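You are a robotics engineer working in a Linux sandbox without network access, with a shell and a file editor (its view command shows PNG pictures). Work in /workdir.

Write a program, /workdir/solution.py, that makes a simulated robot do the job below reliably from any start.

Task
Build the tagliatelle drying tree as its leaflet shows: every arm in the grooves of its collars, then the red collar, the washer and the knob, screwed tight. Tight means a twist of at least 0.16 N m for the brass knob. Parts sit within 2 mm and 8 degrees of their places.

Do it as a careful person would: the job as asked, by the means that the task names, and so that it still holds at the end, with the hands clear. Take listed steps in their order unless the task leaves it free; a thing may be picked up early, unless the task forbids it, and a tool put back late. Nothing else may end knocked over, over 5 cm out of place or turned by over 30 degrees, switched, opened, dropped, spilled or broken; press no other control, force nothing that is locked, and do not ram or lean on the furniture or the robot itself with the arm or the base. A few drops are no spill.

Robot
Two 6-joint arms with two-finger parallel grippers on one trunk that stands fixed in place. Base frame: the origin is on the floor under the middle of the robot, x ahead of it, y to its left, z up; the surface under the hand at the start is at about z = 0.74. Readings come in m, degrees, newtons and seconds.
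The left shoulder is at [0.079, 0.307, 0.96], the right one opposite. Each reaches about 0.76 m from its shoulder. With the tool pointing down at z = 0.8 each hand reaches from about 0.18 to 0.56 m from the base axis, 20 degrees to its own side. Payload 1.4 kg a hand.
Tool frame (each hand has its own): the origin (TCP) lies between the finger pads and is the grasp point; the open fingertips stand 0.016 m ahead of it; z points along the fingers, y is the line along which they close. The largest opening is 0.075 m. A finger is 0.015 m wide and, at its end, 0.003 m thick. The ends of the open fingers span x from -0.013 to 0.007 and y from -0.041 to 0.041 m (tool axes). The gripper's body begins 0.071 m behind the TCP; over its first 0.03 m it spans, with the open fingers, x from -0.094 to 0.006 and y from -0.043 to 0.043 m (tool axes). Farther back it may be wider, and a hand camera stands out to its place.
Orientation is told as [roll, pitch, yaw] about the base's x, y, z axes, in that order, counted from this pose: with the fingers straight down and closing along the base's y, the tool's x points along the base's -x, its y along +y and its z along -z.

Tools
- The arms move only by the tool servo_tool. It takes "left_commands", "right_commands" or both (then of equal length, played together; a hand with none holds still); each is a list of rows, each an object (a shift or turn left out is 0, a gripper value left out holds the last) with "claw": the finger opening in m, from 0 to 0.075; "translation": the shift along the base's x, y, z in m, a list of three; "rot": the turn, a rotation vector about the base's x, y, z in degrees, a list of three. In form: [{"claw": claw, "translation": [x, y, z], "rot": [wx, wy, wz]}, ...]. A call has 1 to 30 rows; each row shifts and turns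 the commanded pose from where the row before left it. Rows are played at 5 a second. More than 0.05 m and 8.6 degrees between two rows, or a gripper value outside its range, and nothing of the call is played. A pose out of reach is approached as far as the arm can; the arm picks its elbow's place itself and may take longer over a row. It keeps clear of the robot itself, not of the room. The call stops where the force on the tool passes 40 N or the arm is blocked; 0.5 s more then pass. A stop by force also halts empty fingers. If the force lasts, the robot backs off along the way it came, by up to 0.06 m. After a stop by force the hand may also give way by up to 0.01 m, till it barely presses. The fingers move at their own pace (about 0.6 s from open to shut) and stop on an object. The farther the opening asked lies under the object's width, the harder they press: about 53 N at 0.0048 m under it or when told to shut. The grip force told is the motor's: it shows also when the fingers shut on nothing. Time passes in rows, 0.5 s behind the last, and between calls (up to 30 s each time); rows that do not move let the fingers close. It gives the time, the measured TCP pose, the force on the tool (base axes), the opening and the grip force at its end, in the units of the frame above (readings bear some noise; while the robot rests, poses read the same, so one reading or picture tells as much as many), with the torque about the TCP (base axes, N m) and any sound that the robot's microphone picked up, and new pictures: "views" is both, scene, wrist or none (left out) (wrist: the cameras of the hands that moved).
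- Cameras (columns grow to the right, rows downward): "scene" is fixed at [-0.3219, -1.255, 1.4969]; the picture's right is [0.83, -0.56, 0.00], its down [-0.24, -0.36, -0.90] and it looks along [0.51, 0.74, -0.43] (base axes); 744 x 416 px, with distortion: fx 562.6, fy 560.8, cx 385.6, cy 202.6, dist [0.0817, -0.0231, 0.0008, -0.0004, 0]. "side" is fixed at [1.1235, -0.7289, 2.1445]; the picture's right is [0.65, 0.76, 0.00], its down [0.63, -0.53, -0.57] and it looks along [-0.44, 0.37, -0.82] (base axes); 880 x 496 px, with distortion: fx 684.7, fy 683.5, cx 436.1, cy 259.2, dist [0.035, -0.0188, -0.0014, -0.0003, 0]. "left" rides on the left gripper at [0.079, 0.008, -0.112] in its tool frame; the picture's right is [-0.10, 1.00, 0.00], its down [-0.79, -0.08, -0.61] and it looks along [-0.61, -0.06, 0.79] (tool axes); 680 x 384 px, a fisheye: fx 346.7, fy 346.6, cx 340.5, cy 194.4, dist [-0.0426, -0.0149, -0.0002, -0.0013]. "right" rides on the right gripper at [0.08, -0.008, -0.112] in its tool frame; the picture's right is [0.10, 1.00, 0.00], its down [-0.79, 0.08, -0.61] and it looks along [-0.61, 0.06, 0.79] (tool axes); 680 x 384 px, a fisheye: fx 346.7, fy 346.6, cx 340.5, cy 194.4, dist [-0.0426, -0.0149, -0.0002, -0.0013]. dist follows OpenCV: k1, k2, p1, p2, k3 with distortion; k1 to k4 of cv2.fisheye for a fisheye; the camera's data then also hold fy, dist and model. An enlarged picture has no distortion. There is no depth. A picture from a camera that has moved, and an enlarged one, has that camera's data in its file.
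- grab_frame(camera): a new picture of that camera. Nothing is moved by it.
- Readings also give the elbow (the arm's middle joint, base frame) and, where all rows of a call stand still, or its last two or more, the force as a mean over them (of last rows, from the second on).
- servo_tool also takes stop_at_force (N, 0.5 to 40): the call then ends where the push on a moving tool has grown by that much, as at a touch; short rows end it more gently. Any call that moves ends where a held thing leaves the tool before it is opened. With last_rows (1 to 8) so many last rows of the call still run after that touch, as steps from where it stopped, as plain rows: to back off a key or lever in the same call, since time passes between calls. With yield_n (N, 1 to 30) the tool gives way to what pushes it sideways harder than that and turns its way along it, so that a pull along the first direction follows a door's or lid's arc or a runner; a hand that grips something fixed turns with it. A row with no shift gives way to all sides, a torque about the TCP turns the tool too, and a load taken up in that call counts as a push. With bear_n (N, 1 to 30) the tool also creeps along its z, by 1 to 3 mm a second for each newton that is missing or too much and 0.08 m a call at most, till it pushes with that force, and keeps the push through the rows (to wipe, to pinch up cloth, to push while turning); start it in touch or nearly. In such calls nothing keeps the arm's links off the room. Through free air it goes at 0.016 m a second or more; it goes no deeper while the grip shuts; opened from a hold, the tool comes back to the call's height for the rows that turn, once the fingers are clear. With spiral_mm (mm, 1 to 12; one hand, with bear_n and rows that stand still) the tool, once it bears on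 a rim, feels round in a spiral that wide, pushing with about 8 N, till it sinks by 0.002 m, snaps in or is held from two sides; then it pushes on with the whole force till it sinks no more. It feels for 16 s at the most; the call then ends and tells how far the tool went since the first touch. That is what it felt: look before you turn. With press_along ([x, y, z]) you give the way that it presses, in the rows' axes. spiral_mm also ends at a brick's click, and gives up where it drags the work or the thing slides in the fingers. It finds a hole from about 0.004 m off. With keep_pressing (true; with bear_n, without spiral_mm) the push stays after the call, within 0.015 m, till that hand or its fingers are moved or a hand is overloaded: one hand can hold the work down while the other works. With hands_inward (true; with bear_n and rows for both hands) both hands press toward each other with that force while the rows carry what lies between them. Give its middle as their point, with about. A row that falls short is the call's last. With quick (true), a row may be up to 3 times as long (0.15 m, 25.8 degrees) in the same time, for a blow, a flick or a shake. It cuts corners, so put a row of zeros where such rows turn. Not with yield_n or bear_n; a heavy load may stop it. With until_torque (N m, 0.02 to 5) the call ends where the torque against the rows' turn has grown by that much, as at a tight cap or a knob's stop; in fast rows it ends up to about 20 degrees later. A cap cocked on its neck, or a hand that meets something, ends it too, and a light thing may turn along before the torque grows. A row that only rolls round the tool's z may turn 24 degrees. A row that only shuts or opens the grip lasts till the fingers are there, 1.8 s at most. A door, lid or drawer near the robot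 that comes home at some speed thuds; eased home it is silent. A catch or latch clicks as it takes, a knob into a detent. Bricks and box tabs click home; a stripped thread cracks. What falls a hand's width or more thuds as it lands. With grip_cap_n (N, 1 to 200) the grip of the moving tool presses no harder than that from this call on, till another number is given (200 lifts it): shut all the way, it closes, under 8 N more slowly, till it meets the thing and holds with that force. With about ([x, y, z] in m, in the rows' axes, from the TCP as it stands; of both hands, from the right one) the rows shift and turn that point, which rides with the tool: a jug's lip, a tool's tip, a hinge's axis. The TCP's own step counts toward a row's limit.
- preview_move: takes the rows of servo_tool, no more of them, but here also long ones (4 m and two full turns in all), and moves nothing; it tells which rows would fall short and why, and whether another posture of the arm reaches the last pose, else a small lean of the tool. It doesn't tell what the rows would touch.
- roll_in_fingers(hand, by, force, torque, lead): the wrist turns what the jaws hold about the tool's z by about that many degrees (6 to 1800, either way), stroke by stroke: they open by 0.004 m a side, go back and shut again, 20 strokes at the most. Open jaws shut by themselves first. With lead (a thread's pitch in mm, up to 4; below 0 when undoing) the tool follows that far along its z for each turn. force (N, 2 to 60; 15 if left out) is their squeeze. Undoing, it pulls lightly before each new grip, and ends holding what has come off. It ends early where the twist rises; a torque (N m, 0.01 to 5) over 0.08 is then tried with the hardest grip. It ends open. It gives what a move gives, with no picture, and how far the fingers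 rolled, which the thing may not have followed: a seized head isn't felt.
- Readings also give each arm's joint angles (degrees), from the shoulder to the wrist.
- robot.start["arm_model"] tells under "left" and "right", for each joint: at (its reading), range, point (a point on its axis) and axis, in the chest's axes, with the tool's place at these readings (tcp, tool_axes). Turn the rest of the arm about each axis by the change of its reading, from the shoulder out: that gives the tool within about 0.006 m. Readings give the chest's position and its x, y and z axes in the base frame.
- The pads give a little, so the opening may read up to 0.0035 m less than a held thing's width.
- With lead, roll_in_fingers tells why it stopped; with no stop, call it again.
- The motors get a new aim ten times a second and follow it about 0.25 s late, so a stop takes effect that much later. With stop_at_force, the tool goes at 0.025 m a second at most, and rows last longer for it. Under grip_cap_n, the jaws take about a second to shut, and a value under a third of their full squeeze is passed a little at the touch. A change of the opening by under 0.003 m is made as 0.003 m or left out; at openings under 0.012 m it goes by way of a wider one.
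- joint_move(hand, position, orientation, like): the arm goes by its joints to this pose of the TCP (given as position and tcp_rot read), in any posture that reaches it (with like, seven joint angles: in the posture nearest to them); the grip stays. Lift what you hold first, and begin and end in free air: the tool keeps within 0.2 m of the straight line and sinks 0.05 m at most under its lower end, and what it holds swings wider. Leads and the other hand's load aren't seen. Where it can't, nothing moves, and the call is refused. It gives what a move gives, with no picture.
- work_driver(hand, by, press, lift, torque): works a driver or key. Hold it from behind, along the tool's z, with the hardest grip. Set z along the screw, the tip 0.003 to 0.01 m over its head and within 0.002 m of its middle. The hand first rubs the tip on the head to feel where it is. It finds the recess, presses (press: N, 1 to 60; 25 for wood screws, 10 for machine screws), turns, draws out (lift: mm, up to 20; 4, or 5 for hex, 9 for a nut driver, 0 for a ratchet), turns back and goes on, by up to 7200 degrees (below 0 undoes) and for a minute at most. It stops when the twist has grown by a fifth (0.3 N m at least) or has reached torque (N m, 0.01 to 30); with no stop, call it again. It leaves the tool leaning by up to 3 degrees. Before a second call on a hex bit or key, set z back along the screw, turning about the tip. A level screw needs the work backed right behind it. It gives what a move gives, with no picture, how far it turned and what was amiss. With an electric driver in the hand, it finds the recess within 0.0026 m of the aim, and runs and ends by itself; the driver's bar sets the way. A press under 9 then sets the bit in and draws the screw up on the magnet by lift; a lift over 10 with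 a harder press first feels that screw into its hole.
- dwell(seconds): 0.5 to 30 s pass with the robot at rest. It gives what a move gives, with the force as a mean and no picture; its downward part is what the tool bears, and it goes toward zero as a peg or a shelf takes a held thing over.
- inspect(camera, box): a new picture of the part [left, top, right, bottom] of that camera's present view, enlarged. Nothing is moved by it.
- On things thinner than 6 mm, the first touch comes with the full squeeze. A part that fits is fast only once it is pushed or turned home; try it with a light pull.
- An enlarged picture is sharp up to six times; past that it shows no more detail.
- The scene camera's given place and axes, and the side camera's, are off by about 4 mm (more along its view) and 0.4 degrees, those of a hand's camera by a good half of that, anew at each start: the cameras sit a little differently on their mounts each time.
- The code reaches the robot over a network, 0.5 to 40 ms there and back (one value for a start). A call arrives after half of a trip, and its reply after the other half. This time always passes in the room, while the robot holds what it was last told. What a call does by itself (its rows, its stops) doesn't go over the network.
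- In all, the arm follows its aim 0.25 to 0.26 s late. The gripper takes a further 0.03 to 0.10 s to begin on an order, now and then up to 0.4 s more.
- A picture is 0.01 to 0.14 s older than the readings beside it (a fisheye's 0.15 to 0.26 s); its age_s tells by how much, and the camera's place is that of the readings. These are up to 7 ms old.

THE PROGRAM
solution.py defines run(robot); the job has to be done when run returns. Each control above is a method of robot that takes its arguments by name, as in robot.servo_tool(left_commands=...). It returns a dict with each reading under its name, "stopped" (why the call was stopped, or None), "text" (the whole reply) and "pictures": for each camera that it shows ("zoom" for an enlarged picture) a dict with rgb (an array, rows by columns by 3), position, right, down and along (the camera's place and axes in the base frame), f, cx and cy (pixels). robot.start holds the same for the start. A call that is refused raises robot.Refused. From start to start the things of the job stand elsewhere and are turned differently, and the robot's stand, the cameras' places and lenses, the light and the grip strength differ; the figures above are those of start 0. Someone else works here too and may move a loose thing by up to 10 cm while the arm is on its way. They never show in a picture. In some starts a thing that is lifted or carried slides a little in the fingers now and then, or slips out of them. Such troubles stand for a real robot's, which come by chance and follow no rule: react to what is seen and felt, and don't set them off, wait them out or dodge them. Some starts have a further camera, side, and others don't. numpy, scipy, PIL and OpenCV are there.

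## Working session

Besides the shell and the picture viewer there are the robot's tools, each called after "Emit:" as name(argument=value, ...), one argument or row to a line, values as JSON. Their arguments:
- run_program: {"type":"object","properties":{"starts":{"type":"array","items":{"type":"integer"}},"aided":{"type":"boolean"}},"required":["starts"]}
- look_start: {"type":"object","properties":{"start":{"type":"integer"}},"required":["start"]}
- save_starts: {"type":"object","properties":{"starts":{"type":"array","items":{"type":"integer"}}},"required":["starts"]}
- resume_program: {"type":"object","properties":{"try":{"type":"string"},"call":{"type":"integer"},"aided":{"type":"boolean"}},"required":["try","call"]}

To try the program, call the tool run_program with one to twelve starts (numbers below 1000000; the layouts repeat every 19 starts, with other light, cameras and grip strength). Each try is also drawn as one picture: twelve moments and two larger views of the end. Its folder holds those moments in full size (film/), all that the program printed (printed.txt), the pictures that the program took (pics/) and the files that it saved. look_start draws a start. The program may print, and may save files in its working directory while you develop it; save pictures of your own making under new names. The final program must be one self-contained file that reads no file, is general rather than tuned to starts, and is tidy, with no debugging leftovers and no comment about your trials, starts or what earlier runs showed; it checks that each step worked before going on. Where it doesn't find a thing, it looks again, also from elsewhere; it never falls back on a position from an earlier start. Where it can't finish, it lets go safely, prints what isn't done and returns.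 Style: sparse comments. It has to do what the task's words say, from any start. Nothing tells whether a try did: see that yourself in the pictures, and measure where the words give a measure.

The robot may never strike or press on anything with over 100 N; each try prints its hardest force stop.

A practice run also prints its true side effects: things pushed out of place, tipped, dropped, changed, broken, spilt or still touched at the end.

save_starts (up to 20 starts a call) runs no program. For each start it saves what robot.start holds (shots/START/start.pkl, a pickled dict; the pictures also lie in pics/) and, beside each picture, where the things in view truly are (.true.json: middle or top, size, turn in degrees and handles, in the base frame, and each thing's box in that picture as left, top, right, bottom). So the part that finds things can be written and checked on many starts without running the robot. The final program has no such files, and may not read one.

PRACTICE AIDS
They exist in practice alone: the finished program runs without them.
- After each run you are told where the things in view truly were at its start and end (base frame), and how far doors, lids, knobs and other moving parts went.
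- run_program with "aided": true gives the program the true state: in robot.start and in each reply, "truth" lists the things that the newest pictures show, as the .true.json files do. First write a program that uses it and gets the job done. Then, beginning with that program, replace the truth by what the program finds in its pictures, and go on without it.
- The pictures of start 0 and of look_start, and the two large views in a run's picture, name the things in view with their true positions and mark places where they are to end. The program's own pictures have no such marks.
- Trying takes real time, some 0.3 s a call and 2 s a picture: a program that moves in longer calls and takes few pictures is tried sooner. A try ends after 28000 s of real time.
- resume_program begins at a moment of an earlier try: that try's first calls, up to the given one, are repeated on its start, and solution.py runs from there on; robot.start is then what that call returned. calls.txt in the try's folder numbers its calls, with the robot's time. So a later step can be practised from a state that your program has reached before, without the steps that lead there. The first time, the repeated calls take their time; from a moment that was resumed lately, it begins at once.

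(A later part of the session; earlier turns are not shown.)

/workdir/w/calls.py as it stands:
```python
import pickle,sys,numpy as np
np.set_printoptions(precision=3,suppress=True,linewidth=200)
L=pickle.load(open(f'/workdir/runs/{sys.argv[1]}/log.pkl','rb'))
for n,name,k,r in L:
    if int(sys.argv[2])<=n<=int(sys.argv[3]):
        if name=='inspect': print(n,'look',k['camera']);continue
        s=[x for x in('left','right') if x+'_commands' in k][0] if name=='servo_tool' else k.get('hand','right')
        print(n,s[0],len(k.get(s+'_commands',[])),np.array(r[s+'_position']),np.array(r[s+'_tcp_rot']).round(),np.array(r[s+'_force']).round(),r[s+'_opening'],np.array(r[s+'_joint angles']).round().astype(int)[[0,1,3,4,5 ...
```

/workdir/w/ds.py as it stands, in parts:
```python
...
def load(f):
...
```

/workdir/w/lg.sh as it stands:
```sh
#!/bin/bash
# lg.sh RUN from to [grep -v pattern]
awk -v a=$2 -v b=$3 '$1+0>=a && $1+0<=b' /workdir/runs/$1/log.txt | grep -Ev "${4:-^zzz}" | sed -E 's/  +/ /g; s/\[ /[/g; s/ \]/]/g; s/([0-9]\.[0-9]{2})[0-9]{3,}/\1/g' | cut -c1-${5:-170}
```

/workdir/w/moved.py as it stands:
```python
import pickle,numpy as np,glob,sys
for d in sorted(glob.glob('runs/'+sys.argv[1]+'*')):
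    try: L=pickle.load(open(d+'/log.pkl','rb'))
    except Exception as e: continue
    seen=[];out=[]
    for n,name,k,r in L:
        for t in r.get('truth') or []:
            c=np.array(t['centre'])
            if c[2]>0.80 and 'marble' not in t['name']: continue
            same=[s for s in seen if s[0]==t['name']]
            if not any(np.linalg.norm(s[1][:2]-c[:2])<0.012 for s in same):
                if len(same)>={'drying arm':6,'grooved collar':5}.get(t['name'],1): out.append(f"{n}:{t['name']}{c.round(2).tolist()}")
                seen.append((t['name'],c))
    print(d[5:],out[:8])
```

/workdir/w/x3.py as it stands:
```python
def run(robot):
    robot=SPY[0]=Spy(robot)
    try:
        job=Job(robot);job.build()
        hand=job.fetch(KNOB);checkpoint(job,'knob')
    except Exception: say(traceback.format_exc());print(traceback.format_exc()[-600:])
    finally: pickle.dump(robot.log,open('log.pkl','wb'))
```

```bash
cd /workdir && python3 - <<'E'
import pickle,numpy as np
np.set_printoptions(precision=2,suppress=True,linewidth=200)
L=pickle.load(open('runs/020_start31/log.pkl','rb'))
for n,name,k,r in L:
    if name=='servo_tool' and (136<=n<=160 or 190<=n<=203): print(n,len(k['left_commands']),np.array(r['left_joint angles'])[[0,1,3,4,5,6]],np.array(r['left_position'])*1e3,r['left_force'])
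for c in (135,376,1015):
    import glob
    f=sorted(glob.glob('runs/020_start31/cp_*.pkl'),key=lambda f:abs(int(f.split('_')[-1][:-4])-c))[0]
    n,d=pickle.load(open(f,'rb'));print(n,np.degrees(d['left']['bias']),np.degrees(d['left']['band']),np.degrees(d['right']['bias']))
E
```

```text
136 25 [ 35.   37.2  47.4  60.   72.3 -17.1] [ 464.7  -29.6 1036. ] [-1.2, 1.4, 1.3]
137 9 [ 34.9  32.9  56.6  52.8  71.2 -18.1] [ 462.7  -30.  1031.5] [10.1, -6.2, 6.1]
139 18 [ 34.8  33.   56.5  52.3  70.6 -18.1] [ 463.4  -32.4 1032.8] [1.0, -0.5, -0.3]
141 8 [ 34.9  34.8  56.2  52.5  70.7 -18. ] [ 464.9  -33.3 1018. ] [-10.5, 6.6, -1.7]
143 8 [ 35.   34.9  56.1  52.7  70.8 -18. ] [ 464.5  -33.7 1018. ] [-7.9, 7.0, -0.8]
145 8 [ 34.8  32.1  56.5  52.4  70.6 -18. ] [ 462.6  -31.2 1040. ] [5.3, -2.7, -0.3]
146 9 [ 34.8  32.7  56.4  52.9  71.2 -17.9] [ 462.5  -29.9 1034.1] [-1.0, 1.2, 1.4]
148 18 [ 34.8  32.7  56.1  53.   71.1 -17.9] [ 462.5  -30.3 1036.3] [1.9, -0.4, 1.4]
150 18 [ 34.9  32.8  55.4  53.   70.7 -17.9] [ 463.3  -32.3 1040.3] [-3.0, 2.7, -2.9]
152 18 [ 34.9  32.8  54.5  53.9  70.8 -17.9] [ 462.5  -31.6 1043.8] [-1.0, 0.7, -0.3]
154 18 [ 34.8  32.9  53.6  54.3  71.3 -17.9] [ 464.5  -30.5 1047.7] [-5.7, 3.1, -4.4]
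156 18 [ 34.9  32.8  53.3  54.9  71.1 -17.9] [ 462.6  -30.3 1048.7] [-0.5, 1.1, -0.7]
157 8 [ 34.9  36.3  53.1  55.1  71.2 -17.9] [ 466.   -33.1 1019.4] [-2.6, 2.1, 1.5]
159 8 [ 35.   36.4  52.9  55.2  71.2 -17.9] [ 466.   -33.6 1019.3] [-9.4, 7.6, -3.1]
190 8 [ 35.1  36.   48.8  55.6  71.7 -17.8] [ 472.5  -38.3 1047.4] [6.9, -4.1, 2.3]
191 9 [ 34.9  33.9  54.2  53.1  71.5 -17.8] [ 468.1  -33.2 1037.2] [10.3, -6.5, 4.8]
193 18 [ 35.   34.2  53.1  53.8  71.5 -17.8] [ 467.9  -34.2 1040.2] [-6.5, 4.2, -4.8]
195 18 [ 35.1  34.1  51.6  55.4  71.5 -17.8] [ 465.2  -33.6 1046.6] [4.3, -2.2, 3.9]
197 18 [ 35.1  34.3  50.5  56.4  71.5 -17.8] [ 464.6  -32.8 1049.6] [-6.0, 5.2, -5.9]
199 18 [ 35.1  34.4  48.6  57.7  71.5 -17.8] [ 464.1  -33.1 1058. ] [0.2, 1.4, 0.4]
201 18 [ 35.2  34.5  47.3  59.   71.5 -17.8] [ 462.1  -32.4 1062.8] [-0.4, 0.9, -0.1]
202 8 [ 35.3  39.9  46.1  59.4  71.6 -17.8] [ 469.2  -38.  1021.3] [-9.6, 6.7, -4.3]
135 [ 0.04 -0.2  -0.08 -0.22  0.13  0.16] [0.29 1.41 0.88 0.77 0.68 0.62] [ 0.05 -0.09 -0.05 -0.06  0.09  0.05]
376 [ 0.04 -0.13  0.09 -0.92  0.25 -0.11] [0.36 1.62 1.1  0.85 0.68 0.51] [-0.13  0.35 -0.33 -0.3  -0.12 -0.31]
1015 [-0.2  -0.3   0.49 -0.37  0.   -0.03] [0.35 1.6  0.89 0.81 0.51 0.6 ] [-0.27  0.37 -0.66 -0.54 -0.22 -0.46]
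```

```bash
cd /workdir && w/lg.sh 020_start51 349 470 ' (load|rod|glide|bottom) ' 200 | head -40; python3 w/moved.py 020_start51
```

```text
349 791s top 0.83 trunk 0.67 above 0.35 yaw 33.3 off -0.2 [0.21 -0.56 -1.15 0.09 0.03 -0.37] | TRUE grooved above -1 off ideal 1 tilt 0
349 791s checkpoint add_part10
352 800s survey a0.85
352 800s grasp [0.06 -7.05 42. 0. 0. 42. 38.73]
354 807s close 0.92 [-0.88 1.45 -0.27 0.34 0.1 0.14]
356 811s gripped 0.0229 [0.44 0.9 0.74 0.29 -0.21 0.24]
358 813s checkpoint picked10
359 816s [stop stopped in row 6 (left hand): the held thing left the tool; the commanded pose is now the measured one]
359 816s SETBACK the left hand fell short: stopped in row 6 (left hand): the held thing left the tool; the commanded pose is now the measured one
368 832s check tree 0.77 [1.91 0.11 -0.9] [('marble', [0.516, -0.048, 0.876], 0.74, -88.0, 0)]
368 832s turn 0.73 0.73 -1.1
370 837s top 0.35 trunk 0.64 above 2.52 yaw 11.6 off -51.9 [0.1 -0.05 1.02 0.03 -0.19 128.06] | TRUE grooved above -20 off ideal -29 tilt 0
372 844s survey a0.80
374 850s survey a0.83
374 850s grasp [0.07 8.25 42. 0. 0. 42. 38.73]
376 857s close 0.64 [-2.34 -3.04 -0.53 -0.71 0.85 -0.28]
379 862s gripped 0.0236 [-0.59 -1.19 0.31 0.01 0.01 -0.08]
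381 864s checkpoint picked10
398 897s top 0.92 trunk 0.77 above 2.63 yaw 75.8 off 12.3 [-0.32 0. 1.13 -0.46 2.84 -0.98] | TRUE drying above -1 off ideal 13 tilt 3
398 897s checkpoint add_part10
398 897s regrip right 75.82 45.0 -12.30 1.23
403 915s regripped [2. 0.36 -0.83] 0.023 [0.88 0.62 -3.92 -0.94 0.17 0.63]
411 928s top 0.91 trunk 0.68 above 0.20 yaw 63.9 off 0.4 [-0.49 0.13 -1.3 0.04 0.06 -0.2] | TRUE drying above -1 off ideal 2 tilt 0
411 928s checkpoint add_part11
413 936s survey t0.69 w0.74 k0.73
415 941s survey t0.79 k0.81 k0.42
417 945s survey t0.56
419 951s survey t0.74 w0.53 k0.80
421 956s survey t0.78 w0.38 k0.82
423 961s survey t0.56 k0.42
425 967s survey 
427 972s survey 
429 975s survey 
431 979s survey t0.48 w0.53
433 984s survey t0.38 w0.77 k0.47
435 989s survey r0.33
438 1000s survey t0.64 w0.80
440 1007s survey t0.67 w0.74 k0.74
442 1012s survey t0.79 k0.79 k0.46
444 1017s survey t0.56
020_start51 ['26:marble tree foot[0.52, -0.04, 0.88]', '157:wide washer[0.44, -0.26, 0.75]', '359:drying arm[0.54, 0.38, 0.76]']
```

View /workdir/runs/020_start51/film.png

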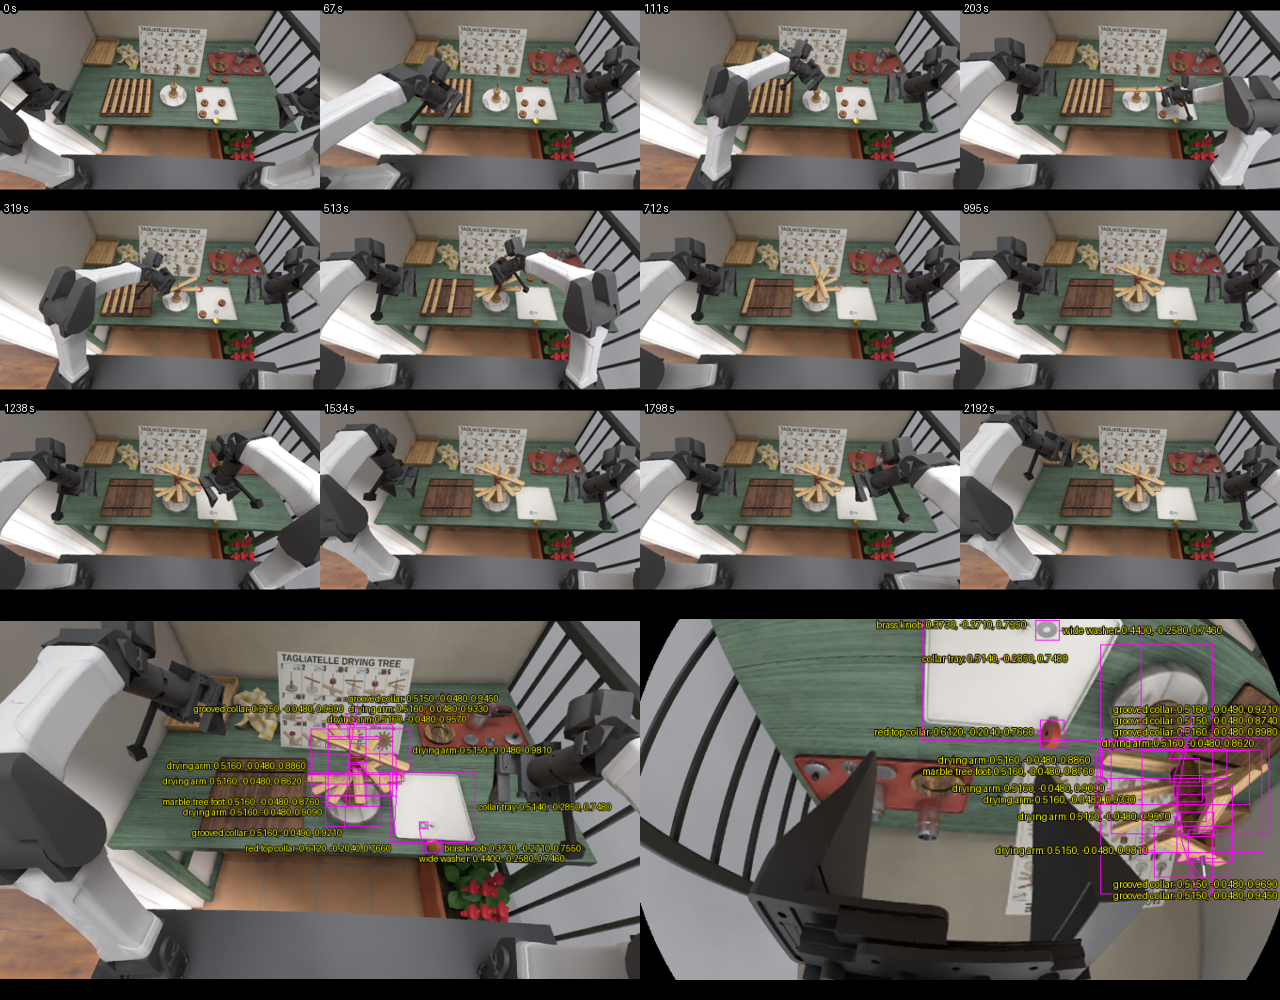

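```bash
cd /workdir && cat > w/track.py <<'E'
import pickle,numpy as np,sys
L=pickle.load(open(f'/workdir/runs/{sys.argv[1]}/log.pkl','rb'))
for name in sys.argv[2:]:
    last=None;c=0
    for n,_,k,r in L:
        for t in r.get('truth') or []:
            if name in t['name']:
                v=np.r_[np.array(t['centre'])*1e3,t['tilt']]
                if (last is None or np.abs(v-last).max()>3.5) and c<14: print(n,name,v.round().astype(int),end='; ');last=v;c+=1
    print()
E
python3 w/track.py 020_start51 red washer knob 'collar tray'; w/lg.sh 020_start51 84 160 ' (load|rod|glide|bottom) ' 150 | grep -E "grasp|grip|survey"; python3 w/calls.py 020_start51 147 158
```

```text
1 red [ 609 -205  752    0]; 155 red [ 605 -208  768    5]; 157 red [ 612 -204  766   90]; 
1 washer [ 443 -285  755    0]; 155 washer [ 440 -290  765    5]; 157 washer [ 440 -258  746  180]; 
1 knob [ 383 -272  753   15]; 155 knob [ 377 -272  755   42]; 157 knob [ 373 -271  755   42]; 
2 collar tray [ 515 -285  748    0]; 155 collar tray [ 513 -289  758    5]; 171 collar tray [ 514 -285  748    0]; 
86 193s survey t0.52 c0.66 c0.62 c0.60 c0.51 r0.75 w0.53
86 193s grasp [0.17 20. 42. 0. 0. 64. 5.16]
90 208s gripped 0.0408 [-0.42 -0.75 -1.53 -0.04 0.04 -0.06]
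116 260s survey a0.77 a0.66 a0.72 a0.66
116 260s grasp [0.14 15.66 42. 0. 0. 42. 8.02]
122 274s gripped 0.0232 [-1.54 2.21 -0.94 0.23 0.28 0.33]
148 334s survey t0.53 c0.64 c0.55 c0.44 c0.33 a0.46 r0.71 w0.66 k0.78
148 334s grasp [1.57 -10. 42. 0. 0. 64. 2.26]
154 356s gripped 0.0451 [-0.94 1.75 -0.28 0.06 -0.08 0.67]
147 r 13 [ 0.422 -0.197  0.871] [  0. -24.  15.] [1. 0. 3.] 0.0748 [ 16  15 113  28  90   1] 
148 look right
149 r 16 [ 0.403 -0.199  0.81 ] [  2. -45.   4.] [ 1. -1.  4.] 0.0638 [ 19  12 147 -24  99  11] 
150 look right
151 r 8 [ 0.417 -0.197  0.775] [  2. -46.   4.] [-1.  0.  4.] 0.0638 [ 18  23 145 -34  98  10] 
152 r 3 [ 0.421 -0.197  0.778] [  2. -46.   3.] [-2. -0. -1.] 0.0638 [ 18  23 144 -33  98  10] 
153 r 3 [ 0.417 -0.197  0.776] [  2. -46.   4.] [0. 0. 0.] 0.0638 [ 18  23 145 -33  98  10] 
154 r 1 [ 0.418 -0.196  0.777] [  2. -46.   4.] [2. 1. 1.] 0.0451 [ 18  23 145 -34  98  10] 
155 r 6 [ 0.415 -0.2    0.797] [  2. -45.   4.] [-0.  0. -6.] 0.0448 [ 18  17 144 -26  98  10] 
156 look right
157 r 30 [ 0.511 -0.037  1.071] [  7. -47.   4.] [-9. -5. -6.] 0.0411 [ 33  26  61  47 104  20] 
158 r 9 [ 0.504 -0.042  1.059] [  6. -47.   5.] [8. 6. 4.] 0.0411 [ 33  24  67  44 105  20] 
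```

```bash
cd /workdir && ls && wc -l src/*.py w/dev.py w/x3.py && cat src/00_head.py src/10_shape.py
```

```text
__pycache__
pics
runs
shots
solution.py
src
src_old1
src_old2
start0
w
  126 src/00_head.py
  156 src/10_shape.py
  191 src/20_view.py
  292 src/30_arm.py
  115 src/40_find.py
   84 src/45_spot.py
   75 src/50_tree.py
  243 src/60_job.py
  169 src/62_pick.py
  201 src/64_stack.py
   56 src/68_end.py
   52 w/dev.py
    7 w/x3.py
 1767 total
"""Builds the tagliatelle drying tree.

Each arm is calibrated against the tree's foot with its own camera. Parts are
located by fitting their shapes to picture edges, on the table, in the fingers
and on the rod. Lengths are in metres, angles in radians.
"""
from contextlib import suppress
from functools import lru_cache
from itertools import product

import cv2
import numpy as np
from scipy.spatial.transform import Rotation

MM = 1e-3
DEG = np.pi / 180
UP = np.array([0.0, 0.0, 1.0])
TABLE = 0.74

FOOT_RADIUS = 85 * MM
FIRST_SEAT = 118 * MM
ROD_TIP = 273 * MM
COLLAR_RADIUS = 21 * MM
GROOVE_WIDTH = 25 * MM
GROOVE_DEPTH = 3 * MM
TWIST = 30 * DEG
# Finger sections in mm: z, x on the camera's side, x on the far side, inner and outer face.
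FINGER = [(-55, 6.3, -72.7, 5.0, 25.4), (-11.2, 5.8, -28.3, 0.6, 7.6), (15, 6.0, -6.4, 0.0, 2.75)]


class Setback(Exception):
    """A step did not work."""


# ---------------------------------------------------------------- poses

def turn(vector):
    return Rotation.from_rotvec(vector).as_matrix()


def turn_of(matrix):
    return Rotation.from_matrix(matrix).as_rotvec()


def pose(place=(0, 0, 0), axes=None):
    T = np.eye(4)
    T[:3, 3] = place
    if axes is not None:
        T[:3, :3] = axes
    return T


def upright(place, yaw=0.0):
    return pose(place, turn(UP * yaw))


def inverse(T):
    return pose(-T[:3, 3] @ T[:3, :3], T[:3, :3].T)


def apply(T, points):
    return np.asarray(points) @ T[:3, :3].T + T[:3, 3]


def nudged(T, step):
    """T shifted by step[:3] and turned by step[3:] about its own origin."""
    return pose(T[:3, 3] + step[:3], turn(step[3:]) @ T[:3, :3])


def shifted(T, shift):
    return pose(T[:3, 3] + shift, T[:3, :3])


def gap(A, B):
    """The step that takes B to A."""
    return np.r_[A[:3, 3] - B[:3, 3], turn_of(A[:3, :3] @ B[:3, :3].T)]


def lever(arm):
    """How a pose step at one point shows at a point that lies `arm` from it."""
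    L = np.eye(6)
    L[:3, 3:] = np.cross(arm, np.eye(3))
    return L


def tool_axes(heading, lean):
    """Fingers leaning from straight down toward the heading, closing level."""
    return turn(UP * heading) @ turn([0, -lean, 0]) @ np.diag([-1.0, 1.0, -1.0])


def flat(angle):
    return np.array([np.cos(angle), np.sin(angle), 0.0])


def bearing(vector):
    return np.arctan2(vector[1], vector[0])


def wrap(angle, period=np.pi):
    return (angle + period / 2) % period - period / 2


def yaw_of(T):
    return bearing(T[:3, 0])


def tilt_of(T):
    return np.arccos(np.clip(T[2, 2], -1, 1))


def heading_of(tool):
    return bearing(tool[:3, 1]) - np.pi / 2


def backed_off(tool, back=15 * MM, up=35 * MM):
    return shifted(tool, UP * up - flat(heading_of(tool)) * back)


def length(v):
    return np.linalg.norm(v, axis=-1)


def unit(v):
    return v / (length(v)[..., None] + 1e-12)


# ---------------------------------------------------------------- shapes

def circle(radius, start=0.0, end=2 * np.pi, count=48):
    a = np.linspace(start, end, count, endpoint=end - start < 6)
    return radius * np.c_[np.cos(a), np.sin(a)]


class Shape:
    """Convex pieces, and the edges of theirs that can show in a picture."""

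    def __init__(self):
        self.pieces = []
        self.edges = np.zeros((0, 4, 3))
        self.sharp = np.zeros(0, bool)

    def loft(self, rings, marked=None):
        a = np.asarray(rings, float)
        b = np.roll(a, -1, 1)
        side = unit(np.cross(b[:-1] - a[1:], b[1:] - a[:-1]))
        for k, faces in enumerate(side):
            normals = np.vstack([faces, UP, -UP])
            self.pieces.append((normals, (normals @ a[k:k + 2].reshape(-1, 3).T).max(1)))
        faces = np.concatenate([[0 * a[0] - UP], side, [0 * a[0] + UP]])
        self.add_edges(a, b, faces[:-1], faces[1:], np.repeat(np.arange(len(a)) == marked, a.shape[1]))
        self.add_edges(a[:-1], a[1:], np.roll(side, 1, 1), side)
        return self

    def add_edges(self, a, b, n1, n2, sharp=False):
        new = np.stack(np.broadcast_arrays(a, b, n1, n2), -2).reshape(-1, 4, 3)
        crease = (new[:, 2] * new[:, 3]).sum(1) < 0.45
        self.edges = np.vstack([self.edges, new])
        self.sharp = np.r_[self.sharp, crease | sharp]

    def prism(self, outline, low, high):
        return self.loft([np.c_[outline, np.full(len(outline), z)] for z in (low, high)])

    def turned(self, profile, count=48):
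        return self.loft([np.c_[circle(r * MM, count=count), np.full(count, z * MM)] for r, z in profile])

    def hole(self, radius, z, facing=1):
        ring = np.c_[circle(radius, count=24), np.full(24, z)]
        self.add_edges(ring, np.roll(ring, -1, 0), UP * facing, UP * facing, sharp=True)
        return self

    def shoulders(self, low, high, yaw):
        half = np.arccos(GROOVE_WIDTH / 2 / COLLAR_RADIUS)
        for a in (yaw + np.pi / 2, yaw - np.pi / 2):
            self.prism(circle(COLLAR_RADIUS, a - half, a + half, 15), low, high)
        return self

    def hides(self, points, eye, grow):
        hidden = np.zeros(len(points), bool)
        for normals, offsets in self.pieces:
            along = (eye - points) @ normals.T
            t = (offsets + grow - points @ normals.T) / np.where(along == 0, 1e-12, along)
            enter = np.where(along < 0, t, 0).max(1)
            leave = np.where(along >= 0, t, 1).min(1)
            hidden |= np.maximum(enter, 0) < np.minimum(leave, 1)
        return hidden

    def distance(self, points):
        return min((points @ normals.T - offsets).max(1).min() for normals, offsets in self.pieces)

    def cloud(self, spacing=4 * MM):
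        points = np.vstack([np.linspace(a, b, int(length(b - a) / spacing) + 2) for a, b, _, _ in self.edges])
        return points[np.unique(np.rint(points / spacing), axis=0, return_index=True)[1]]

    def join(self, other, T):
        for normals, offsets in other.pieces:
            normals = normals @ T[:3, :3].T
            self.pieces.append((normals, offsets + normals @ T[:3, 3]))
        edges = other.edges @ T[:3, :3].T
        edges[:, :2] += T[:3, 3]
        self.edges, self.sharp = np.vstack([self.edges, edges]), np.r_[self.sharp, other.sharp]
        return self

    def outline(self, eye, count, in_view):
        """Visible edge points: places, directions, and outward normals (zero on creases)."""
        a, b, n1, n2 = self.edges.transpose(1, 0, 2)
        front1, front2 = ((eye - a) * n1).sum(1) > 0, ((eye - a) * n2).sum(1) > 0
        rim = front1 != front2
        seen = length(np.cross(unit(a - eye), unit(b - eye))) * (rim | front1 & self.sharp)
        total = np.cumsum(seen)
        at = (np.arange(8 * count) + 0.5) / (8 * count) * total[-1]
        k = np.searchsorted(total, at)
        points = b[k] + (a[k] - b[k]) * ((total[k] - at) / (seen[k] + 1e-12))[:, None]
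        keep = np.flatnonzero(in_view(points))
        keep = keep[::len(keep) // count + 1]
        keep = keep[~self.hides(points[keep], eye, -0.1 * MM)]
        return points[keep], unit(b - a)[k][keep], ((n1 + n2) * rim[:, None])[k][keep]


def collar_shape(height, grooved):
    top = height - GROOVE_DEPTH * grooved
    shape = Shape().prism(circle(COLLAR_RADIUS), GROOVE_DEPTH, top).shoulders(0, GROOVE_DEPTH, 0)
    shape.hole(5.7 * MM, top)
    return shape.shoulders(top, height, TWIST) if grooved else shape


def slab(long, wide, corner, height):
    def outline(inset, z):
        arcs = [circle(corner - inset, k * np.pi / 2, (k + 1) * np.pi / 2, 6) + np.multiply(side, middle)
                for k, side in enumerate([(1, 1), (-1, 1), (-1, -1), (1, -1)])]
        return np.c_[np.vstack(arcs), np.full(24, z)] * MM

    middle = [long / 2 - corner, wide / 2 - corner]
    return Shape().loft([outline(0.45, 0), outline(0, 0.7), outline(0, height - 0.7), outline(0.45, height)], marked=2)


def foot_shape(grooved):
    shape = Shape().turned([(84, 2), (85, 3), (85, 22.4), (84, 25), (81.5, 26)], 72)
    shape.turned([(30, 26), (30, 32), (19.5, 37.5), (14, 70), (16, 97.7), (21, 106), (21, FIRST_SEAT / MM)], 32)
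    shape.turned([(4, FIRST_SEAT / MM), (4, 272), (3, 273)], 24)
    return shape.shoulders(FIRST_SEAT, FIRST_SEAT + GROOVE_DEPTH, 0) if grooved else shape


@lru_cache(50)
def gripper_shape(opening):
    shape = Shape()
    for side in (1, -1):
        shape.loft([(np.array([[near, inner, z], [near, outer, z], [far, outer, z], [far, inner, z]]) * MM
                     + [0, opening / 2, 0])[::side] * [1, side, 1] for z, near, far, inner, outer in FINGER])
    shape.pieces.append((np.vstack([np.eye(3), -np.eye(3)]), np.array([9, 66, -54, 94, 66, 200]) * MM))
    return shape


class Kind:
    """A kind of part. Its origin is the middle of its underside; grip is where the TCP holds it.

    Each tint gives ranges of log brightness, red over green and green over blue against the table's.
    """

    def __init__(self, name, shape, size, rise, grip, squeeze, *tints):
        self.name, self.shape, self.squeeze, self.tints = name, shape, squeeze, tints
        self.long, self.width, self.height = np.multiply(size, MM)
        self.rise, self.grip = rise * MM, np.array([-grip[0], 0, grip[1]]) * MM
        self.cloud = shape.cloud()


WHITE = [(0.1, 2), (0.08, 0.24), (-0.24, -0.05)]
ARM = Kind("arm", slab(260, 24, 5.9, 8).hole(4.6 * MM, 8 * MM), (260, 24, 8), 5, (60, 11.5), 60,
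           [(0.05, 1.2), (0.28, 0.44), (0.1, 0.32)])
COLLAR = Kind("collar", collar_shape(22 * MM, True), (42, 42, 22), 19, (3, 21), 25,
              [(-1.2, 0.4), (0.46, 0.72), (0.1, 0.36)])
RED = Kind("red collar", collar_shape(15 * MM, False), (42, 42, 15), 15, (3, 20), 25,
           [(-1.5, 0.5), (0.78, 1.5), (-0.2, 0.12)])
WASHER = Kind("washer", Shape().turned([(12, 0), (12, 2)]).hole(4.3 * MM, 2 * MM), (24, 24, 2), 2, (6, 9.8), 12,
              [(-0.6, 2), *WHITE[1:]])
KNOB = Kind("knob", Shape().turned([(10, 0), (10, 7)]).turned(
    [(14.3, 7), (16.2, 7.8), (17, 9.7), (17, 20.5), (16.5, 21.8), (15.2, 22.3)]), (34, 34, 22.3), 22.3, (3, 23), 25,
    [(-1, 2), (0.12, 0.5), (0.3, 1.3)], [(0.5, 2), (0.1, 0.3), (0.02, 0.3)])
TRAY = Kind("tray", slab(240, 220, 10, 17), (240, 220, 17), 0, (0, 0), 0, WHITE)
TRAY.cloud = np.vstack([TRAY.cloud, slab(233, 213, 7, 17).cloud()])
STEPS = [ARM, COLLAR] * 5 + [ARM, RED, WASHER, KNOB]
FOOT, PLAIN_FOOT = foot_shape(True), foot_shape(False)
FOOT_CLOUD = FOOT.cloud(7 * MM)
```

```bash
cd /workdir && cat src/20_view.py
```

```text
# ---------------------------------------------------------------- seeing

FINEST = 0.1 * MM
CONTRAST = np.array([[1 / 3, 2, 0], [1 / 3, -2, 1.5], [1 / 3, 0, -1.5]])


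class View:
    """An enlarged hand-camera picture with the camera's pose."""

    def __init__(self, rgb, focal, centre, camera):
        self.rgb, self.focal, self.centre, self.camera = rgb, focal, np.asarray(centre), camera
        self.size = np.array(rgb.shape[1::-1])
        smooth = cv2.GaussianBlur(rgb.astype(np.float32), (0, 0), 0.7) + 12
        self.tones = np.dstack([smooth, cv2.GaussianBlur(smooth, (0, 0), 4)])
        self.blockers = []

    @property
    def eye(self):
        return self.camera[:3, 3]

    def move_to(self, tool, mount):
        self.camera, self.blockers = tool @ mount, [(self.blockers[0][0], tool)]

    def pixels(self, points):
        p = (points - self.eye) @ self.camera[:3, :3]
        return p[..., :2] / np.maximum(p[..., 2:], 1e-3) * self.focal + self.centre

    def inside(self, pixels, margin=3):
        return ((pixels > margin) & (pixels < self.size - margin)).all(-1)

    def sample(self, image, pixels):
        at = pixels.astype(np.float32)
        return cv2.remap(image, at[..., 0], at[..., 1], cv2.INTER_LINEAR, borderMode=cv2.BORDER_REPLICATE)

    def colours(self):
        """Log brightness about the picture's median, log red over green, log green over blue."""
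        r, g, b = np.log(self.tones[..., :3] - 8).transpose(2, 0, 1)
        return g - np.median(g), r - g, g - b

    def clear(self, points, others=(), grow=0.7 * MM):
        free = self.inside(self.pixels(points))
        for shape, T in [*self.blockers, *others]:
            back = inverse(T)
            free[free] = ~shape.hides(apply(back, points[free]), apply(back, self.eye), grow)
        return free

    def contour(self, shape, T, others=(), count=400):
        """Edge pixels of a shape at T, steps across the edges, and their motion in such steps per pose step."""
        in_view = lambda points: self.inside(self.pixels(apply(T, points)))
        points, tangents, outward = shape.outline(apply(inverse(T), self.eye), count, in_view)
        points = apply(T, points)
        keep = self.clear(points, others)
        points, tangents, outward = points[keep], tangents[keep] @ T[:3, :3].T, outward[keep] @ T[:3, :3].T
        at = self.pixels(points)
        normal = unit(self.pixels(points + 1e-5 * tangents) - at)[:, ::-1] * [-1, 1]
        slope = np.stack([((self.pixels(points + 1e-6 * e) - at) * normal).sum(1) for e in np.eye(3)], 1) / 1e-6
        step = np.where((slope * outward).sum(1) < 0, -1, 1) * np.maximum(length(slope) * FINEST, 1)
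        slope = slope / step[:, None]
        return at, normal * step[:, None], np.c_[slope, np.cross(points - T[:3, 3], slope)]

    def edge_strength(self, at, normal, reach):
        steps = np.arange(-reach - 1, reach + 2)[None, :, None] * normal[:, None]
        side = normal[:, None, ::-1] * [-1, 1]
        strip = np.mean([self.sample(self.tones, at[:, None] + steps + k * side) for k in (-3, -1.5, 0, 1.5, 3)], 0)
        change = (strip[:, 2:, :3] - strip[:, :-2, :3]) / strip[:, 1:-1, 3:]
        return length(change @ CONTRAST) * self.inside(at[:, None] + steps[:, 1:-1], 1)


class Fit:
    """A pose with its information matrix; support is the share of the contour found in the picture."""

    def __init__(self, T, info=None, support=0.0, count=0):
        self.T, self.info, self.support, self.count = T, info, support, count


def spread(shift, tilt, yaw, height=None):
    """Pose covariance from deviations in mm and degrees."""
    return np.diag(np.square([shift * MM, shift * MM, (shift if height is None else height) * MM,
                              tilt * DEG, tilt * DEG, yaw * DEG]))


def edge_peaks(strength, keep=4):
    left, mid, right = strength[:, :-2], strength[:, 1:-1], strength[:, 2:]
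    peak = np.where((mid > left) & (mid >= right), mid, 0)
    fine = np.clip(0.5 * (right - left) / np.maximum(2 * mid - left - right, 1e-6), -0.5, 0.5)
    k = np.argsort(-peak, 1)[:, :keep]
    peak = np.take_along_axis(peak, k, 1)
    weight = peak ** 2 / (peak ** 2 + 0.07 ** 2) * np.sqrt(peak / (peak[:, :1] + 1e-6))
    return k + np.take_along_axis(fine, k, 1) - (mid.shape[1] - 1) / 2, weight


def search(view, shape, T, cov, others):
    """The pose within the spread cov whose contour lies best on edges."""
    at, normal, J = view.contour(shape, T, others, 250)
    if len(at) < 15:
        return T
    root = np.linalg.cholesky(cov)
    J = J @ root
    wide = np.percentile(length(J), 80)
    reach = int(np.clip(3 * wide, 6, 110))
    strength = view.edge_strength(at, normal, reach)
    strength = (strength ** 2 / (strength ** 2 + 0.15 ** 2)).astype(np.float32)
    rng = np.random.default_rng(0)
    tries = rng.normal(size=(4000, 6)) * 1.2
    stiff = J.T @ J / len(J)
    for blur in np.geomspace(np.clip(wide / 6, 1.5, 8), 1.2, 5):
        field = cv2.dilate(strength, np.ones((1, 2 * int(blur) + 1), np.uint8))
        field = cv2.GaussianBlur(field, (int(blur) * 4 + 1, 1), blur * 0.7)
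        k = np.clip(np.rint(tries @ J.T).astype(int) + reach, 0, 2 * reach)
        score = field[np.arange(len(J)), k].mean(1) - 0.004 * (tries ** 2).sum(1)
        best = tries[np.argsort(-score)[:40]]
        jitter = np.linalg.cholesky(np.linalg.inv(stiff / (0.6 * blur) ** 2 + 6 * np.eye(6)))
        tries = np.vstack([best, np.repeat(best, 30, 0) + rng.normal(size=(1200, 6)) @ jitter.T])
    return nudged(T, root @ best[0])


def fit(view, shape, guess, cov, others=(), start=None):
    """Locates a shape near a guessed pose."""
    T = search(view, shape, guess, cov, others) if start is None else start
    prior = np.linalg.inv(cov)
    for reach, widths in ((10, (4, 3, 2)), (6, (2, 1.5, 1.2)), (5, (1.2, 1, 1))):
        at, normal, J = view.contour(shape, T, others)
        if len(at) < 20:
            return Fit(guess, np.zeros((6, 6)))
        offsets, weights = edge_peaks(view.edge_strength(at, normal, reach))
        step, away = np.zeros(6), gap(T, guess)
        for width in np.repeat(widths, 2):
            miss = offsets - (J @ step)[:, None]
            like = weights * np.exp(-0.5 * (miss / width) ** 2)
            share = like / (like.sum(1, keepdims=True) + 0.25) * 0.3 / width ** 2
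            info = (J * share.sum(1)[:, None]).T @ J
            step += np.linalg.solve(info + prior, J.T @ (share * miss).sum(1) - prior @ (away + step))
        T = nudged(T, step)
    return Fit(T, info, (weights * np.exp(-0.5 * (miss / 1.5) ** 2)).max(1).mean(), len(at))


def fit_widely(view, shape, guess, cov, others=(), good=0.7, tries=10):
    """Like fit, from several beginnings until one is good."""
    best = fit(view, shape, guess, cov, others)
    draws = np.random.default_rng(1).multivariate_normal(np.zeros(6), cov, tries)
    for step in draws:
        if best.support > good:
            break
        T = fit(view, shape, nudged(guess, step), cov / 2, others).T
        other = fit(view, shape, guess, cov, others, search(view, shape, T, cov / 9, others))
        best = max(best, other, key=lambda f: f.support)
    return best


def fit_any_yaw(view, shape, guess, cov, others=(), step=2.5 * DEG):
    """Like fit, for a part whose turn about its axis is unknown."""
    T = fit(view, shape, guess, cov, others).T
    turns = [T @ upright([0, 0, 0], a) for a in np.arange(0, np.pi, step)]
    scores = []
    for S in turns:
        at, normal, _ = view.contour(shape, S, others, 500)
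        strength = view.edge_strength(at, normal, 3).max(1) if len(at) else np.zeros(1)
        scores.append((strength ** 2 / (strength ** 2 + 0.1 ** 2)).mean())
    scores = np.array(scores)
    peaks = np.flatnonzero((scores >= np.roll(scores, 1)) & (scores >= np.roll(scores, -1)))
    fits = [fit(view, shape, pose(guess[:3, 3], guess[:3, :3] @ T[:3, :3].T @ turns[k][:3, :3]), cov, others, turns[k])
            for k in peaks[np.argsort(-scores[peaks])[:3]]]
    return max(fits, key=lambda f: f.support)




def notch_turn(view, T, others):
    """The turn about its axis that puts a collar's notches where its lower rim differs from its side in colour."""
    angles = np.arange(0, 360, 1.5) * DEG
    outward = np.c_[np.cos(angles), np.sin(angles), 0 * angles]
    rim, side = (apply(T, outward * COLLAR_RADIUS + UP * z * MM) for z in (1.5, 5))
    facing = (outward @ T[:3, :3].T * unit(view.eye - rim))[:, :2].sum(1)
    weight = np.clip(facing - 0.15, 0, 0.4) * view.clear(rim, others, 0) * view.clear(side, others, 0)
    tones = np.log(view.sample(view.tones, view.pixels(np.array([rim, side])))[..., :3])
    contrast = length((tones[0] - tones[1]) @ CONTRAST)
    notched = np.abs(np.sin(angles - angles[:120, None])) < GROOVE_WIDTH / 2 / COLLAR_RADIUS
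    return angles[np.argmax(notched @ (weight * (contrast ** 2 / (contrast ** 2 + 0.3 ** 2) - 0.5)))]


def fit_part(view, kind, guess, cov, others=()):
    """Locates a part near a guessed pose, however it is turned about its axis."""
    seen = fit_widely(view, kind.shape, guess, cov, others, good=0.65, tries=4)
    if kind is RED:
        seen.T = seen.T @ upright([0, 0, 0], notch_turn(view, seen.T, others))
        seen = fit(view, kind.shape, seen.T, spread(0.5, 0.5, 0.3), others, seen.T)
    elif kind in (ARM, COLLAR):
        start = guess if kind is ARM else seen.T
        turned = fit_any_yaw(view, kind.shape, start, cov, others, (0.7 if kind is ARM else 2.5) * DEG)
        seen = turned if turned.support > seen.support + 0.015 else seen
    return seen
```

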